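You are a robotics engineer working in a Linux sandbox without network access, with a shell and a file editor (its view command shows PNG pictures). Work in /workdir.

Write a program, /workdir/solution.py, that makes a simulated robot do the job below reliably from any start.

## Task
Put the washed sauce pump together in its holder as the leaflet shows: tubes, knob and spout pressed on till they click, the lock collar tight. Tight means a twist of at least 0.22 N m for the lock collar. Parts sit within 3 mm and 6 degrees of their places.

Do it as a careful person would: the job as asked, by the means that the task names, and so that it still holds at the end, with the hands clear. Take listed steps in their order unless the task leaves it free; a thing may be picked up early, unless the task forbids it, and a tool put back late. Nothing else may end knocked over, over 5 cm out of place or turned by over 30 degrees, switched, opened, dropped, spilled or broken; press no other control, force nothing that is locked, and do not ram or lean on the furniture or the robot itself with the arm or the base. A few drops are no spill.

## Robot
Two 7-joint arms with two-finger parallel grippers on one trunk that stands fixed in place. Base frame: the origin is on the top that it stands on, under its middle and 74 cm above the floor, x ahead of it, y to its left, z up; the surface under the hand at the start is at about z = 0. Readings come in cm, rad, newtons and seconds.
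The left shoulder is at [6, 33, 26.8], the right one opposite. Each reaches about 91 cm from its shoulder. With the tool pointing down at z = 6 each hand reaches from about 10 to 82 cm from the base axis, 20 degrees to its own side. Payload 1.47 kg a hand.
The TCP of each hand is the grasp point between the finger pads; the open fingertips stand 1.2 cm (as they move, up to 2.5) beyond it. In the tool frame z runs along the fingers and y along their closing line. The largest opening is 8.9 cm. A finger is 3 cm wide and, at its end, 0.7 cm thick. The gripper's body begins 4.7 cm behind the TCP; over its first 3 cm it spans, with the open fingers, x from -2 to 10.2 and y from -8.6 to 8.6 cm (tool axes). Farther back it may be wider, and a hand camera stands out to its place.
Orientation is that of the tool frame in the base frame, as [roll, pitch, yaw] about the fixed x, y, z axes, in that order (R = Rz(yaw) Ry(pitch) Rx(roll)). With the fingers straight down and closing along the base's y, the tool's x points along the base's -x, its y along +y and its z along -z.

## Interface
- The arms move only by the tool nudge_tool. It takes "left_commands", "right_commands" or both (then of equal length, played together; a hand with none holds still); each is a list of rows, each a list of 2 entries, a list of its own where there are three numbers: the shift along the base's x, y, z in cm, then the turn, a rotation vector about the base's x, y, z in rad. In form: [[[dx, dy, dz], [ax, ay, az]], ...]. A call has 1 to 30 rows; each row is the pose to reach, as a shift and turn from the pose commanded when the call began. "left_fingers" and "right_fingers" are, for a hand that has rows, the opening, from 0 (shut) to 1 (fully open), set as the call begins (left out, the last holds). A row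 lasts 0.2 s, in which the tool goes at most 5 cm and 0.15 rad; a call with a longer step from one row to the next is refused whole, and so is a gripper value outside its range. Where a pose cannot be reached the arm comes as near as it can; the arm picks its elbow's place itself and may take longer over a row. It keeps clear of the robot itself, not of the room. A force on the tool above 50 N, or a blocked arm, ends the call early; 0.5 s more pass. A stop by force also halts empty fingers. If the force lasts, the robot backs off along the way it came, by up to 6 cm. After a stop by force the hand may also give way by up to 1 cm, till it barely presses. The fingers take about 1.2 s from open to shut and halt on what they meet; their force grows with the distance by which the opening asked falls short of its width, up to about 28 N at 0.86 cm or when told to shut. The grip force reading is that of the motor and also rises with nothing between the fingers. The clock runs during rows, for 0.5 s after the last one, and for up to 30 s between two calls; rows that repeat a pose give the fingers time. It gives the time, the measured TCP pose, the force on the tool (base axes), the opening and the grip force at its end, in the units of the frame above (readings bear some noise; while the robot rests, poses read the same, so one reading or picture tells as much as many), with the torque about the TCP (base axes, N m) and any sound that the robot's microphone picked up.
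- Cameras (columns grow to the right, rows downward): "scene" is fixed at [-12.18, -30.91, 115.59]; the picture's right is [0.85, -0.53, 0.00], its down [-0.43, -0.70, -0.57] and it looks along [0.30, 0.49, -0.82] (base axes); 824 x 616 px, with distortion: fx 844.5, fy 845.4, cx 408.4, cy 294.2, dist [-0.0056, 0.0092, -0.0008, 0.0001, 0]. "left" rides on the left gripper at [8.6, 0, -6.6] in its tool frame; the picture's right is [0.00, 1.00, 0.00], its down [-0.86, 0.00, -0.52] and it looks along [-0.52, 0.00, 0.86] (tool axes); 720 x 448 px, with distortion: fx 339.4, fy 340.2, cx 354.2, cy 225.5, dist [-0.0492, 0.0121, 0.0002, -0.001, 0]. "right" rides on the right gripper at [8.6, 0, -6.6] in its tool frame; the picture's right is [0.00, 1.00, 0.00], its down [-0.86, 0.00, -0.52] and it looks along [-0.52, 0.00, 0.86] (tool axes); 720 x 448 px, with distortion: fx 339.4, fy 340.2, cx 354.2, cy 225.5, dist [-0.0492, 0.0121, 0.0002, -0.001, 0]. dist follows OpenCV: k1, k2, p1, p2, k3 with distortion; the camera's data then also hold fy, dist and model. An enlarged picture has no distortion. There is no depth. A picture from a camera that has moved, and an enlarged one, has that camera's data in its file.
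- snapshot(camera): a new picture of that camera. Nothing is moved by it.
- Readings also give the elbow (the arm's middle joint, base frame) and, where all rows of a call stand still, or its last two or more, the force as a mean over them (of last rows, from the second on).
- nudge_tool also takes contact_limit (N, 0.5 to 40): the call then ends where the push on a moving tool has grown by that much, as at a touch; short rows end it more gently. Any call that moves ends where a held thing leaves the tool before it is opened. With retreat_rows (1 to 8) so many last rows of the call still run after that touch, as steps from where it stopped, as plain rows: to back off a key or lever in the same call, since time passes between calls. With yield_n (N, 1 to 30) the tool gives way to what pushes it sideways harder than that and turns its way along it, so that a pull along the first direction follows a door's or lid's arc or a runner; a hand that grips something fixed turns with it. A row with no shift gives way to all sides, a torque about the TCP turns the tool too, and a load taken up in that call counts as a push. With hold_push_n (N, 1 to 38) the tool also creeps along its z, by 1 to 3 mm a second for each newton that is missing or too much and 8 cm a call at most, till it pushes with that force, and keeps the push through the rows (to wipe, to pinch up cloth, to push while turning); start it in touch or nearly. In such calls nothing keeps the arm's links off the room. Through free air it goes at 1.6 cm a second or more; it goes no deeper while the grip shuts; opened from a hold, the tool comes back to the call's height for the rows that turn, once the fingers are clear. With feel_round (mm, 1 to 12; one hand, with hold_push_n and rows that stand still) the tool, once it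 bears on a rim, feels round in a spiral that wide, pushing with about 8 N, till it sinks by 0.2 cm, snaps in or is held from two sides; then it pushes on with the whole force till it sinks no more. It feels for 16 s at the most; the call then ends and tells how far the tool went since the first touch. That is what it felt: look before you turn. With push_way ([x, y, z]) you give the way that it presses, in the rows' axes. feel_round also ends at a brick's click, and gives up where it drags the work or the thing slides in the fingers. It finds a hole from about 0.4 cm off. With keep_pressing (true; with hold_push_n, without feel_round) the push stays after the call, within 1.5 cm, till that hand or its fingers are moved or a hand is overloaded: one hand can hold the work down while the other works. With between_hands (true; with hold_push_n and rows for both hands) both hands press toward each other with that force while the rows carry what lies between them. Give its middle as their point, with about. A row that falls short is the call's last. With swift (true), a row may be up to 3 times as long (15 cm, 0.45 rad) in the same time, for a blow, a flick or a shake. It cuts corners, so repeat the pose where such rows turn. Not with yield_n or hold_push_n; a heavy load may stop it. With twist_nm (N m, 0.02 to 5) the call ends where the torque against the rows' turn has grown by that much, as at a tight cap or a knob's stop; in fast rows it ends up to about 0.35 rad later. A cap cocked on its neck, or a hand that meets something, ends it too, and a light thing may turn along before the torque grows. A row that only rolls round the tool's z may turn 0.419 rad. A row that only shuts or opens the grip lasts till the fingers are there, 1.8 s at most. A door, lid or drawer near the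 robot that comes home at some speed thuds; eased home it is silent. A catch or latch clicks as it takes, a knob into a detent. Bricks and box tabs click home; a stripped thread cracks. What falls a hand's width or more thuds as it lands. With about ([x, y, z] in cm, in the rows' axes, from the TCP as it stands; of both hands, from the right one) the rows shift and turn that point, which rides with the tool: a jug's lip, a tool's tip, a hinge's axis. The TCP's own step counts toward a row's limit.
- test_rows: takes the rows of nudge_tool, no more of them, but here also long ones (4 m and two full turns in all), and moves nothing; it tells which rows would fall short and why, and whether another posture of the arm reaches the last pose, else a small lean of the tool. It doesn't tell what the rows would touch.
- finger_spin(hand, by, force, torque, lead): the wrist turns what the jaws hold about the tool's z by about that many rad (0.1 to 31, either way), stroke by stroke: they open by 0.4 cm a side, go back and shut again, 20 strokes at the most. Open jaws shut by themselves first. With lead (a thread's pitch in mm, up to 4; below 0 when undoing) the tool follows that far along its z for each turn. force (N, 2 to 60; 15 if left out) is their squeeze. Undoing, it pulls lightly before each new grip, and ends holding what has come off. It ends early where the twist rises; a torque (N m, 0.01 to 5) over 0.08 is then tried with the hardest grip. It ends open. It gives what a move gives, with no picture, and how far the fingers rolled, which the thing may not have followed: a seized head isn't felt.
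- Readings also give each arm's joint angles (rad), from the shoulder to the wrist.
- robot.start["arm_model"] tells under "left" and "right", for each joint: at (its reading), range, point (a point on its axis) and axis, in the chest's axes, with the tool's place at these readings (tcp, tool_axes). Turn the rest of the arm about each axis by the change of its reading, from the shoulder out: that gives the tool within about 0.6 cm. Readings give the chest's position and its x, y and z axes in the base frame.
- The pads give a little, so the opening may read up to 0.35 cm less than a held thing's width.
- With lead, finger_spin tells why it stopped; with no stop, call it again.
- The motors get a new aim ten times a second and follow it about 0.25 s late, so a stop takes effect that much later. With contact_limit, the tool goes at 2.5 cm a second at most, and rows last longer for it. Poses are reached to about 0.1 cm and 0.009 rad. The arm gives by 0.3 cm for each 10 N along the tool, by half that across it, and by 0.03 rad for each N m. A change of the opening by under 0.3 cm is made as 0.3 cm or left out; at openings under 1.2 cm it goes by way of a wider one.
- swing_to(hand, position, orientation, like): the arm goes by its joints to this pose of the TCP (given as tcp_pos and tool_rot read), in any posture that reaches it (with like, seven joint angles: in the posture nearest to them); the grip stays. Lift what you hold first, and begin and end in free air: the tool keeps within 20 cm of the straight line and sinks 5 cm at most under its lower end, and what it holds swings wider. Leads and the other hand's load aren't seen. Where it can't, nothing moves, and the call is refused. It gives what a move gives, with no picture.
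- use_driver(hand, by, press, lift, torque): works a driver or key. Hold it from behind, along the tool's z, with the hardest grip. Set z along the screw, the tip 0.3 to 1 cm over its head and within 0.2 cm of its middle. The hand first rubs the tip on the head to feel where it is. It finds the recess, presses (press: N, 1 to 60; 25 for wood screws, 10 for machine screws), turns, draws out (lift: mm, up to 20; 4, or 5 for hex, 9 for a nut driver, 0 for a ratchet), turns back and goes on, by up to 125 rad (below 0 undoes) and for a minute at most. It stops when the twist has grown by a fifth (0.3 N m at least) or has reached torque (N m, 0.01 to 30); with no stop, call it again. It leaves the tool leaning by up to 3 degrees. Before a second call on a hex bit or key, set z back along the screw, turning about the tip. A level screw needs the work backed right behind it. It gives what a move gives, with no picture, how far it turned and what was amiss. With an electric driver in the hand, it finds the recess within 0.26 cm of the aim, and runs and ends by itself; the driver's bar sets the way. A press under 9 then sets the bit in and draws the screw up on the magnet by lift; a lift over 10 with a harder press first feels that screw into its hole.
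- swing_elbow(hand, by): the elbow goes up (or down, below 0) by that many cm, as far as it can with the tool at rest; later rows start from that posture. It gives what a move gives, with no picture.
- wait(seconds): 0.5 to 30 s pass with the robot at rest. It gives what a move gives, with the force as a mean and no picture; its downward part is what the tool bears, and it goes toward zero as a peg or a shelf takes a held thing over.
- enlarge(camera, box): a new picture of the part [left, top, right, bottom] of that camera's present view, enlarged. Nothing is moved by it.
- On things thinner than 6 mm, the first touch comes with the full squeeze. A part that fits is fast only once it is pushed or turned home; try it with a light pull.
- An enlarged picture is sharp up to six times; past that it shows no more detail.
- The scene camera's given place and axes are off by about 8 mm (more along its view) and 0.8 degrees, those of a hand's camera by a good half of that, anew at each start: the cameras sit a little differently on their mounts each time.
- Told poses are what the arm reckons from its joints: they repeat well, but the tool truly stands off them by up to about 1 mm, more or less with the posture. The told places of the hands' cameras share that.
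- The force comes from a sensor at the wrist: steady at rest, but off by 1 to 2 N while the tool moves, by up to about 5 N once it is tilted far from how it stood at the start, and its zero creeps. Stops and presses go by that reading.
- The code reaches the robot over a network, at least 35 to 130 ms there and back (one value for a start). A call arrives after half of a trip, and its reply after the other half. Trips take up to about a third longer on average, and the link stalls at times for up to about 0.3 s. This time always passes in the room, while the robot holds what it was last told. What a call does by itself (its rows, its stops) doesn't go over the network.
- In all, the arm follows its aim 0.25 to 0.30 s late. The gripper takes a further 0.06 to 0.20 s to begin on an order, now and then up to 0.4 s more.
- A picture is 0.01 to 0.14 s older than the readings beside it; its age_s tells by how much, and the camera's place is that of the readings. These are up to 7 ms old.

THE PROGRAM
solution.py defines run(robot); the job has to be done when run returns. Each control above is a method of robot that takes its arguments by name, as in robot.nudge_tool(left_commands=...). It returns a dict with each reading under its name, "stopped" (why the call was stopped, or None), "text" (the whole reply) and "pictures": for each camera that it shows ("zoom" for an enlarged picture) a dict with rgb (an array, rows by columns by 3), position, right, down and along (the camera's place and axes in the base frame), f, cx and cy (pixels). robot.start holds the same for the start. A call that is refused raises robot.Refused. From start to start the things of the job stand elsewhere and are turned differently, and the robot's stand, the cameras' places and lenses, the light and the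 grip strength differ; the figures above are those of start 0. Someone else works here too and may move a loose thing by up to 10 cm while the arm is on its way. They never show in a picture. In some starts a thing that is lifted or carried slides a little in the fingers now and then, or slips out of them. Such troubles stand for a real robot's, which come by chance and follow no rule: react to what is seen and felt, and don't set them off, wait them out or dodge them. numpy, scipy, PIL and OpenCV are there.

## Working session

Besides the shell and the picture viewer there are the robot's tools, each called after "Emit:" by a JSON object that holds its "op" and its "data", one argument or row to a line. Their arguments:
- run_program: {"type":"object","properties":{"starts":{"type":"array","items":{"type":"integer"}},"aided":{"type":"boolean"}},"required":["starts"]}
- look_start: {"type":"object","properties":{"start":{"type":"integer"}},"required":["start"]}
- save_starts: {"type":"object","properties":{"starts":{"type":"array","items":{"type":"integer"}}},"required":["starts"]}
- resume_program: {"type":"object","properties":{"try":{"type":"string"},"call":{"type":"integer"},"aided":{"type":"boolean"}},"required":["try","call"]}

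Start 0 reads:
t: 0.0
left_tcp_pos: [38.98, 50.22, 29.99]
left_tool_rot: [3.141, 0.0, -3.141]
left_force: [0.0, 0.0, 0.0]
left_wrist_torque: [0.0, 0.0, 0.0]
left_grip_width: 8.88
left_grip_force: 0.1
left_joint angles: [-1.045, -0.414, 0.469, 2.19, 0.188, 1.328, 2.484]
left_elbow: [4.28, 25.3, 55.49]
right_tcp_pos: [38.84, 5.12, 31.17]
right_tool_rot: [3.142, 0.0, 3.14]
right_force: [0.0, 0.0, 0.0]
right_wrist_torque: [0.0, 0.0, 0.0]
right_grip_width: 8.88
right_grip_force: 0.0
right_joint angles: [0.784, 0.082, 0.08, 1.703, -0.007, 1.358, -2.276]
right_elbow: [11.1, -27.3, 55.6]
chest position: [-0.01, 0.01, 26.79]
chest axes: [[1.0, -0.0002, 0.0], [0.0002, 1.0, 0.0], [0.0, 0.0, 1.0]]
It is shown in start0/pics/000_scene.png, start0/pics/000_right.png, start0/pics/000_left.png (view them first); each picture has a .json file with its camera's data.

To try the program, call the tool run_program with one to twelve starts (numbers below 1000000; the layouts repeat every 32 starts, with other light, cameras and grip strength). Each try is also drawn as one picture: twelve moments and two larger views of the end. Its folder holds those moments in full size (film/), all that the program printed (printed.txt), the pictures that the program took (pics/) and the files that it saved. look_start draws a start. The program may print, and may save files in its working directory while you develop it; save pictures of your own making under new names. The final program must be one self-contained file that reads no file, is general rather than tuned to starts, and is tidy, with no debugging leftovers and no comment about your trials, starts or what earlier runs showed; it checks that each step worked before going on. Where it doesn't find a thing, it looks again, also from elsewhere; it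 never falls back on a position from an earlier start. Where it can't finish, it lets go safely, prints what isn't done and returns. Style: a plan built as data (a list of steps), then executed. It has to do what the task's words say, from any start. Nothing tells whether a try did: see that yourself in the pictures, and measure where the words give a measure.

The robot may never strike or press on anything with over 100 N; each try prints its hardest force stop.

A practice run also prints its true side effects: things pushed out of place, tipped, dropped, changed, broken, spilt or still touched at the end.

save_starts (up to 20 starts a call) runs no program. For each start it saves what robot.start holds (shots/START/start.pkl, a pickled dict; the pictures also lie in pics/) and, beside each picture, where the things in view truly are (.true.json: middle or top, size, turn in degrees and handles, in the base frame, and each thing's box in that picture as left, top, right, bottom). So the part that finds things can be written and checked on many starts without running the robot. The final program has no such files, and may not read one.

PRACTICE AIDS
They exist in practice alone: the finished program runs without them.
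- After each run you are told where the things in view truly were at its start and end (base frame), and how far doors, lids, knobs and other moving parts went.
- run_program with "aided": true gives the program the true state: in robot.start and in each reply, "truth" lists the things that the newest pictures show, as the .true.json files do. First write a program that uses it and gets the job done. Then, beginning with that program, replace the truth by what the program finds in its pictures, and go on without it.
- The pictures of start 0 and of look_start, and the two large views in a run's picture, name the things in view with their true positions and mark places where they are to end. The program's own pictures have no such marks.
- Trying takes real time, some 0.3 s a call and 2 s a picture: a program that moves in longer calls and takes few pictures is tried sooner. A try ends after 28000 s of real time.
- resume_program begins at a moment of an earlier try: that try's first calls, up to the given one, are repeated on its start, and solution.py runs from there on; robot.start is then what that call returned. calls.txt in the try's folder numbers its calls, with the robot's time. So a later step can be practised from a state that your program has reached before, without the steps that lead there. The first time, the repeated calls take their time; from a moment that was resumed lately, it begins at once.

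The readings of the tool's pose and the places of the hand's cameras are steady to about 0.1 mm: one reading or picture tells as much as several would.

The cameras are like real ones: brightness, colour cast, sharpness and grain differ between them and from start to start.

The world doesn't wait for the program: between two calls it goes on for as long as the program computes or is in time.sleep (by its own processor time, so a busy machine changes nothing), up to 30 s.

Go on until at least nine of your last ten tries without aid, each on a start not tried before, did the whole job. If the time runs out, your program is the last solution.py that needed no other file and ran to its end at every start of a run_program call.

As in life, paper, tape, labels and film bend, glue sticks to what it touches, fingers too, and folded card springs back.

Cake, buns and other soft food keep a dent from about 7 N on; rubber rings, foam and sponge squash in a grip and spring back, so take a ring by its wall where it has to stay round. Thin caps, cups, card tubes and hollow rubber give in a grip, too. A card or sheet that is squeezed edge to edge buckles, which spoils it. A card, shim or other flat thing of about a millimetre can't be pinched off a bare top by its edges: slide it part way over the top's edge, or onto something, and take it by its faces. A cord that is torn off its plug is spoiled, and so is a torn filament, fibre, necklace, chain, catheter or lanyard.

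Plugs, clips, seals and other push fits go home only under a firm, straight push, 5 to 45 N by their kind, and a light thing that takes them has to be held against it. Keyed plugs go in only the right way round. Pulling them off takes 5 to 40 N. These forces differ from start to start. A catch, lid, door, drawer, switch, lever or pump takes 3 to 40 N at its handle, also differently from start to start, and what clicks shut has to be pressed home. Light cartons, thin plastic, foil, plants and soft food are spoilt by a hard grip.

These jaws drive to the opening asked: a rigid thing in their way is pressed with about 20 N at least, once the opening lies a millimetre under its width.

```bash
cd /workdir; ls -laR . | head -50; for f in start0/pics/*.json; do echo $f; cat $f; echo; done; nproc; free -g; python3 -c "import cv2, scipy, numpy; print(cv2.__version__, scipy.__version__, numpy.__version__)"
```

```text
.:
total 16
drwxr-xr-x  4 agent agent 4096 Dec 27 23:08 .
drwxr-xr-x 22 root  root  4096 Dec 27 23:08 ..
drwxr-xr-x  2 agent agent 4096 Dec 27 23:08 pics
drwxr-xr-x  3 agent agent 4096 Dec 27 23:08 start0

./pics:
total 8
drwxr-xr-x 2 agent agent 4096 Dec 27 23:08 .
drwxr-xr-x 4 agent agent 4096 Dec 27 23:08 ..

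./start0:
total 12
drwxr-xr-x 3 agent agent 4096 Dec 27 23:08 .
drwxr-xr-x 4 agent agent 4096 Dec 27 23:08 ..
drwxr-xr-x 2 agent agent 4096 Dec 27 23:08 pics

./start0/pics:
total 1468
drwxr-xr-x 2 agent agent   4096 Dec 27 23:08 .
drwxr-xr-x 3 agent agent   4096 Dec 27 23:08 ..
-rw-r--r-- 1 agent agent    270 Jan  1  1970 000_left.json
-rw-r--r-- 1 agent agent 406711 Jan  1  1970 000_left.png
-rw-r--r-- 1 agent agent    266 Jan  1  1970 000_right.json
-rw-r--r-- 1 agent agent 394135 Jan  1  1970 000_right.png
-rw-r--r-- 1 agent agent    276 Jan  1  1970 000_scene.json
-rw-r--r-- 1 agent agent 672508 Jan  1  1970 000_scene.png
start0/pics/000_left.json
{"position": [30.16, 50.25, 36.59], "right": [-0.002, 1.0, -0.0002], "down": [0.8568, 0.0017, 0.5157], "along": [0.5157, 0.0009, -0.8568], "f": 339.4, "cx": 354.2, "cy": 225.5, "fy": 340.2, "dist": [-0.0492, 0.0121, 0.0002, -0.001, 0], "model": "radial", "age_s": 0.032}
start0/pics/000_right.json
{"position": [30.27, 5.01, 37.89], "right": [-0.0012, 1.0, -0.0008], "down": [0.857, 0.0015, 0.5154], "along": [0.5154, -0.0, -0.857], "f": 339.4, "cx": 354.2, "cy": 225.5, "fy": 340.2, "dist": [-0.0492, 0.0121, 0.0002, -0.001, 0], "model": "radial", "age_s": 0.032}
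start0/pics/000_scene.json
{"position": [-12.18, -30.91, 115.59], "right": [0.8499, -0.527, 0.0], "down": [-0.4317, -0.6962, -0.5735], "along": [0.3022, 0.4874, -0.8192], "f": 844.5, "cx": 408.4, "cy": 294.2, "fy": 845.4, "dist": [-0.0056, 0.0092, -0.0008, 0.0001, 0], "model": "radial", "age_s": 0.068}
2
               total        used        free      shared  buff/cache   available
Mem:               3           0           3           0           0           3
Swap:              0           0           0
4.12.0 1.16.1 2.3.5
```

View /workdir/start0/pics/000_scene.png

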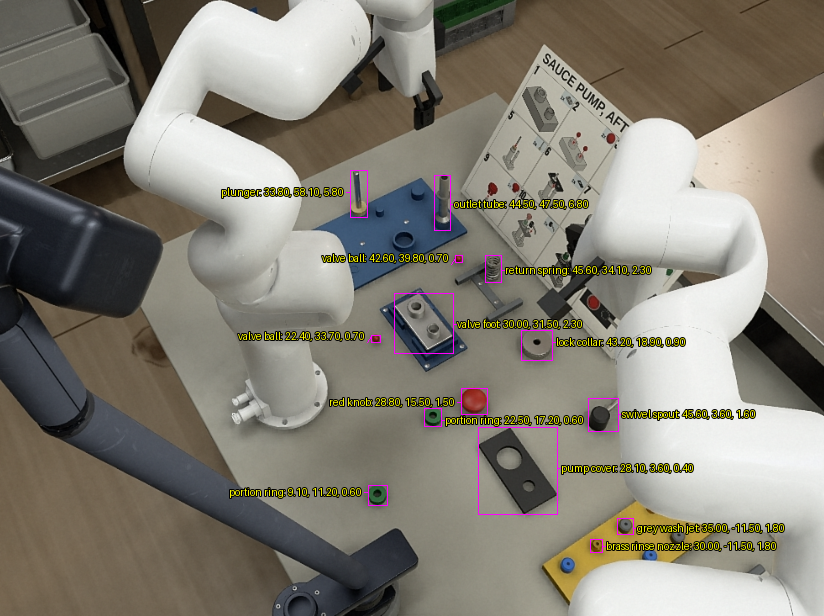

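View /workdir/start0/pics/000_right.png

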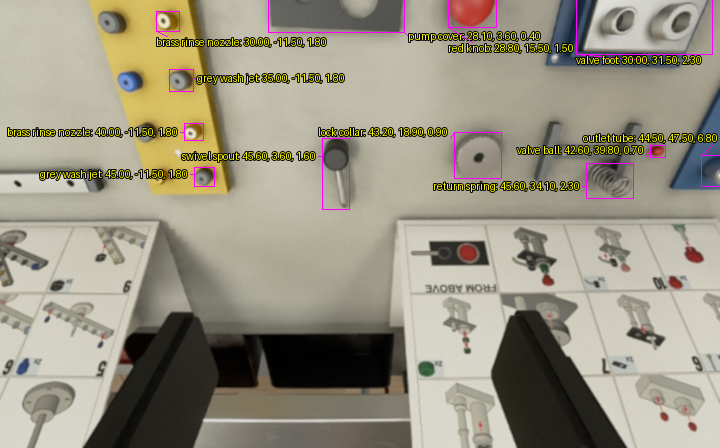

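View /workdir/start0/pics/000_left.png

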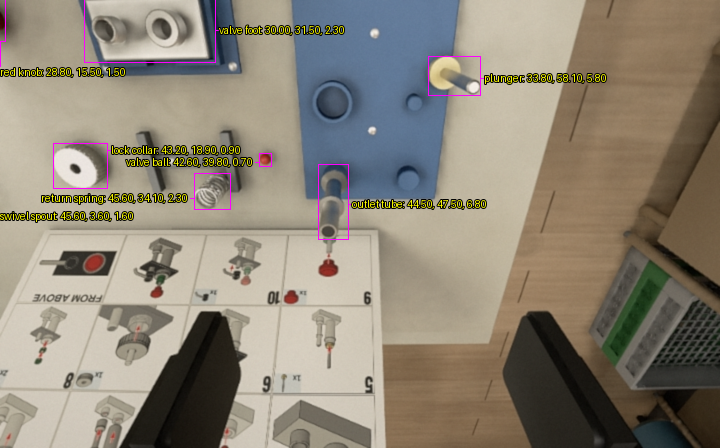

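Emit:
{"op": "save_starts", "data": {
  "starts": [0,1,2,3,4,5,6,7,8,9,10,11,12,13,14,15,16,17,18,19]
}}

```text
shots/0: start.pkl, pics/000_scene.true.json, pics/000_right.true.json, pics/000_left.true.json
shots/1: start.pkl, pics/000_scene.true.json, pics/000_right.true.json, pics/000_left.true.json
shots/2: start.pkl, pics/000_scene.true.json, pics/000_right.true.json, pics/000_left.true.json
shots/3: start.pkl, pics/000_scene.true.json, pics/000_right.true.json, pics/000_left.true.json
shots/4: start.pkl, pics/000_scene.true.json, pics/000_right.true.json, pics/000_left.true.json
shots/5: start.pkl, pics/000_scene.true.json, pics/000_right.true.json, pics/000_left.true.json
shots/6: start.pkl, pics/000_scene.true.json, pics/000_right.true.json, pics/000_left.true.json
shots/7: start.pkl, pics/000_scene.true.json, pics/000_right.true.json, pics/000_left.true.json
shots/8: start.pkl, pics/000_scene.true.json, pics/000_right.true.json, pics/000_left.true.json
shots/9: start.pkl, pics/000_scene.true.json, pics/000_right.true.json, pics/000_left.true.json
shots/10: start.pkl, pics/000_scene.true.json, pics/000_right.true.json, pics/000_left.true.json
shots/11: start.pkl, pics/000_scene.true.json, pics/000_right.true.json, pics/000_left.true.json
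shots/12: start.pkl, pics/000_scene.true.json, pics/000_right.true.json, pics/000_left.true.json
shots/13: start.pkl, pics/000_scene.true.json, pics/000_right.true.json, pics/000_left.true.json
shots/14: start.pkl, pics/000_scene.true.json, pics/000_right.true.json, pics/000_left.true.json
shots/15: start.pkl, pics/000_scene.true.json, pics/000_right.true.json, pics/000_left.true.json
shots/16: start.pkl, pics/000_scene.true.json, pics/000_right.true.json, pics/000_left.true.json
shots/17: start.pkl, pics/000_scene.true.json, pics/000_right.true.json, pics/000_left.true.json
shots/18: start.pkl, pics/000_scene.true.json, pics/000_right.true.json, pics/000_left.true.json
shots/19: start.pkl, pics/000_scene.true.json, pics/000_right.true.json, pics/000_left.true.json
```

Emit:
{"op": "save_starts", "data": {
  "starts": [20,21,22,23,24,25,26,27,28,29,30,31]
}}

```text
shots/20: start.pkl, pics/000_scene.true.json, pics/000_right.true.json, pics/000_left.true.json
shots/21: start.pkl, pics/000_scene.true.json, pics/000_right.true.json, pics/000_left.true.json
shots/22: start.pkl, pics/000_scene.true.json, pics/000_right.true.json, pics/000_left.true.json
shots/23: start.pkl, pics/000_scene.true.json, pics/000_right.true.json, pics/000_left.true.json
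shots/24: start.pkl, pics/000_scene.true.json, pics/000_right.true.json, pics/000_left.true.json
shots/25: start.pkl, pics/000_scene.true.json, pics/000_right.true.json, pics/000_left.true.json
shots/26: start.pkl, pics/000_scene.true.json, pics/000_right.true.json, pics/000_left.true.json
shots/27: start.pkl, pics/000_scene.true.json, pics/000_right.true.json, pics/000_left.true.json
shots/28: start.pkl, pics/000_scene.true.json, pics/000_right.true.json, pics/000_left.true.json
shots/29: start.pkl, pics/000_scene.true.json, pics/000_right.true.json, pics/000_left.true.json
shots/30: start.pkl, pics/000_scene.true.json, pics/000_right.true.json, pics/000_left.true.json
shots/31: start.pkl, pics/000_scene.true.json, pics/000_right.true.json, pics/000_left.true.json
```

```bash
cd /workdir; ls shots/0 shots/0/pics; cat shots/0/pics/000_scene.true.json; echo; python3 -c "
import pickle
d=pickle.load(open('shots/0/start.pkl','rb'))
for k,v in d.items():
    if k=='pictures':
        for c,p in v.items(): print(c,{a:(b if a!='rgb' else b.shape) for a,b in p.items()})
    else: print(k,repr(v))
"
```

```text
shots/0:
pics
start.pkl

shots/0/pics:
000_left.json
000_left.png
000_left.true.json
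000_right.json
000_right.png
000_right.true.json
000_scene.json
000_scene.png
000_scene.true.json
{"time_s": 0.0, "things": [{"name": "valve ball", "centre": [22.4, 33.7, 0.7], "size": [1.3, 1.3, 1.3], "yaw": 94.0, "tilt": 0, "foot_top_z": [0.0, 1.3], "box": [371, 335, 380, 342]}, {"name": "valve ball", "centre": [42.6, 39.8, 0.7], "size": [1.3, 1.3, 1.3], "yaw": 24.0, "tilt": 0, "foot_top_z": [0.0, 1.3], "box": [455, 255, 462, 262]}, {"name": "return spring", "centre": [45.6, 34.1, 2.3], "size": [2.5, 2.5, 4.5], "yaw": 35.0, "tilt": 0, "foot_top_z": [0.0, 4.5], "box": [485, 255, 501, 282]}, {"name": "plunger", "centre": [33.8, 58.1, 5.8], "size": [2.9, 2.9, 10.0], "yaw": 161.0, "tilt": 0, "foot_top_z": [0.8, 10.8], "box": [350, 170, 367, 217]}, {"name": "pump cover", "centre": [28.1, 3.6, 0.4], "size": [12.0, 5.6, 0.8], "yaw": -93.0, "tilt": 0, "foot_top_z": [0.0, 0.8], "box": [478, 427, 557, 514]}, {"name": "portion ring", "centre": [9.1, 11.2, 0.6], "size": [2.6, 2.6, 1.2], "yaw": 72.0, "tilt": 0, "foot_top_z": [0.0, 1.2], "box": [368, 485, 387, 505]}, {"name": "portion ring", "centre": [22.5, 17.2, 0.6], "size": [2.6, 2.6, 1.2], "yaw": -104.0, "tilt": 0, "foot_top_z": [0.0, 1.2], "box": [424, 408, 441, 426]}, {"name": "outlet tube", "centre": [44.5, 47.5, 6.8], "size": [2.8, 2.8, 12.0], "yaw": -90.0, "tilt": 0, "foot_top_z": [0.8, 12.8], "box": [434, 175, 450, 230]}, {"name": "lock collar", "centre": [43.2, 18.9, 0.9], "size": [4.7, 4.7, 1.7], "yaw": -96.0, "tilt": 0, "foot_top_z": [0.0, 1.7], "box": [521, 330, 552, 360]}, {"name": "red knob", "centre": [28.8, 15.5, 1.5], "size": [3.8, 3.8, 2.9], "yaw": -171.0, "tilt": 0, "foot_top_z": [0.0, 2.9], "box": [461, 388, 487, 414]}, {"name": "swivel spout", "centre": [45.6, 3.6, 1.6], "size": [8.4, 2.8, 3.1], "yaw": 8.0, "tilt":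 0, "foot_top_z": [0.0, 3.1], "box": [588, 398, 618, 431]}, {"name": "brass rinse nozzle", "centre": [40.0, -11.5, 1.8], "size": [1.5, 1.5, 2.3], "yaw": -90.0, "tilt": 0, "foot_top_z": [0.6, 2.9]}, {"name": "grey wash jet", "centre": [35.0, -11.5, 1.8], "size": [1.8, 1.8, 2.4], "yaw": -90.0, "tilt": 0, "foot_top_z": [0.6, 3.0], "box": [617, 518, 633, 534]}, {"name": "grey wash jet", "centre": [45.0, -11.5, 1.8], "size": [1.8, 1.8, 2.4], "yaw": -90.0, "tilt": 0, "foot_top_z": [0.6, 3.0]}, {"name": "brass rinse nozzle", "centre": [30.0, -11.5, 1.8], "size": [1.5, 1.5, 2.3], "yaw": -90.0, "tilt": 0, "foot_top_z": [0.6, 2.9], "box": [590, 539, 602, 552]}, {"name": "valve foot", "centre": [30.0, 31.5, 2.3], "size": [10.0, 5.0, 3.7], "yaw": -90.0, "tilt": 0, "foot_top_z": [0.4, 4.1], "box": [394, 293, 453, 353]}]}
stopped None
text 't: 0.0\nleft_tcp_pos: [38.98, 50.22, 29.99]\nleft_tool_rot: [3.141, 0.0, -3.141]\nleft_force: [0.0, 0.0, 0.0]\nleft_wrist_torque: [0.0, 0.0, 0.0]\nleft_grip_width: 8.88\nleft_grip_force: 0.1\nleft_joint angles: [-1.045, -0.414, 0.469, 2.19, 0.188, 1.328, 2.484]\nleft_elbow: [4.28, 25.3, 55.49]\nright_tcp_pos: [38.84, 5.12, 31.17]\nright_tool_rot: [3.142, 0.0, 3.14]\nright_force: [0.0, 0.0, 0.0]\nright_wrist_torque: [0.0, 0.0, 0.0]\nright_grip_width: 8.88\nright_grip_force: 0.0\nright_joint angles: [0.784, 0.082, 0.08, 1.703, -0.007, 1.358, -2.276]\nright_elbow: [11.1, -27.3, 55.6]\nchest position: [-0.01, 0.01, 26.79]\nchest axes: [[1.0, -0.0002, 0.0], [0.0002, 1.0, 0.0], [0.0, 0.0, 1.0]]'
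t 0.0
left_tcp_pos [38.98, 50.22, 29.99]
left_tool_rot [3.141, 0.0, -3.141]
left_force [0.0, 0.0, 0.0]
left_wrist_torque [0.0, 0.0, 0.0]
left_grip_width 8.88
left_grip_force 0.1
left_joint angles [-1.045, -0.414, 0.469, 2.19, 0.188, 1.328, 2.484]
left_elbow [4.28, 25.3, 55.49]
right_tcp_pos [38.84, 5.12, 31.17]
right_tool_rot [3.142, 0.0, 3.14]
right_force [0.0, 0.0, 0.0]
right_wrist_torque [0.0, 0.0, 0.0]
right_grip_width 8.88
right_grip_force 0.0
right_joint angles [0.784, 0.082, 0.08, 1.703, -0.007, 1.358, -2.276]
right_elbow [11.1, -27.3, 55.6]
chest position [-0.01, 0.01, 26.79]
chest axes [[1.0, -0.0002, 0.0], [0.0002, 1.0, 0.0], [0.0, 0.0, 1.0]]
scene {'position': array([-12.18, -30.91, 115.59]), 'right': array([ 0.8499, -0.527 ,  0.    ]), 'down': array([-0.4317, -0.6962, -0.5735]), 'along': array([ 0.3022,  0.4874, -0.8192]), 'f': 844.5, 'cx': 408.4, 'cy': 294.2, 'fy': 845.4, 'dist': array([-0.0056,  0.0092, -0.0008,  0.0001,  0.    ]), 'model': 'radial', 'age_s': 0.068, 'rgb': (616, 824, 3)}
right {'position': array([30.27,  5.01, 37.89]), 'right': array([-1.2e-03,  1.0e+00, -8.0e-04]), 'down': array([0.857 , 0.0015, 0.5154]), 'along': array([ 0.5154, -0.    , -0.857 ]), 'f': 339.4, 'cx': 354.2, 'cy': 225.5, 'fy': 340.2, 'dist': array([-0.0492,  0.0121,  0.0002, -0.001 ,  0.    ]), 'model': 'radial', 'age_s': 0.032, 'rgb': (448, 720, 3)}
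left {'position': array([30.16, 50.25, 36.59]), 'right': array([-2.e-03,  1.e+00, -2.e-04]), 'down': array([0.8568, 0.0017, 0.5157]), 'along': array([ 0.5157,  0.0009, -0.8568]), 'f': 339.4, 'cx': 354.2, 'cy': 225.5, 'fy': 340.2, 'dist': array([-0.0492,  0.0121,  0.0002, -0.001 ,  0.    ]), 'model': 'radial', 'age_s': 0.032, 'rgb': (448, 720, 3)}
arm_model {'left': {'at': [-1.04563, -0.41417, 0.4688, 2.19126, 0.18867, 1.32837, 2.48413], 'range': [[-3.05433, 3.05433], [-2.02458, 2.05949], [-3.05433, 3.05433], [-0.05236, 3.15905], [-3.05433, 3.05433], [-1.65806, 3.10669], [-3.05433, 3.05433]], 'point': [[6.0, 33.0, 0.0], [6.0, 33.0, 0.0], [0.09, 22.8, 26.83], [4.29, 25.32, 28.71], [32.94, 45.6, 27.88], [32.94, 45.6, 27.88], [38.96, 50.24, 18.18]], 'axis': [[0.0, 0.0, -1.0], [-0.8652, 0.5014, 0.0], [0.2018, 0.3482, -0.9154], [-0.5645, 0.8051, 0.1818], [-0.7685, -0.5931, 0.24], [-0.611, 0.7917, -0.0002], [-0.0001, 0.0001, 1.0]], 'slides': [False, False, False, False, False, False, False], 'tcp': [38.96, 50.24, 3.2], 'tool_axes': [[-1.0, 0.0002, -0.0001], [0.0002, 1.0, -0.0001], [0.0001, -0.0001, -1.0]]}, 'right': {'at': [0.784, 0.08203, 0.07994, 1.70327, -0.00663, 1.35752, -2.27556], 'range': [[-3.05433, 3.05433], [-2.02458, 2.05949], [-3.05433, 3.05433], [-0.05236, 3.15905], [-3.05433, 3.05433], [-1.65806, 3.10669], [-3.05433, 3.05433]], 'point': [[6.0, -33.0, 0.0], [6.0, -33.0, 0.0], [7.7, -31.3, 29.2], [11.1, -27.33, 28.78], [33.91, -0.63, 29.07], [33.91, -0.63, 29.07], [38.84, 5.14, 19.36]], 'axis': [[0.0, 0.0, 1.0], [-0.7061, 0.7081, 0.0], [0.058, 0.0579, 0.9966], [-0.7602, 0.6497, 0.0065], [0.6338, 0.7437, -0.2126], [-0.7611, 0.6486, 0.0], [-0.0006, -0.0007, -1.0]], 'slides': [False, False, False, False, False, False, False], 'tcp': [38.83, 5.13, 4.38], 'tool_axes': [[-1.0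, 0.001, 0.0006], [0.001, 1.0, -0.0007], [-0.0006, -0.0007, -1.0]]}}
```

Emit:
{"op": "look_start", "data": {
  "start": 1
}}

```text
t: 0.0
left_tcp_pos: [6.87, 73.04, 26.41]
left_tool_rot: [3.141, 0.0, 3.141]
left_force: [0.0, 0.0, 0.0]
left_wrist_torque: [0.0, 0.0, 0.0]
left_grip_width: 8.9
left_grip_force: 0.1
left_joint angles: [-1.496, -0.253, -0.049, 2.201, -0.014, 1.196, 1.602]
left_elbow: [5.6, 30.77, 56.49]
right_tcp_pos: [38.38, 7.6, 32.46]
right_tool_rot: [3.14, 0.0, 3.14]
right_force: [0.0, 0.0, 0.0]
right_wrist_torque: [0.0, 0.0, 0.0]
right_grip_width: 8.9
right_grip_force: 0.0
right_joint angles: [0.796, 0.14, 0.112, 1.597, -0.014, 1.405, -2.232]
right_elbow: [12.1, -26.02, 55.1]
chest position: [0.02, 0.0, 26.8]
chest axes: [[1.0, 0.0, 0.0], [0.0, 1.0, 0.0], [0.0, 0.0, 1.0]]
pictures: runs/003_start1/pics/000_scene.png, runs/003_start1/pics/000_right.png, runs/003_start1/pics/000_left.png
```

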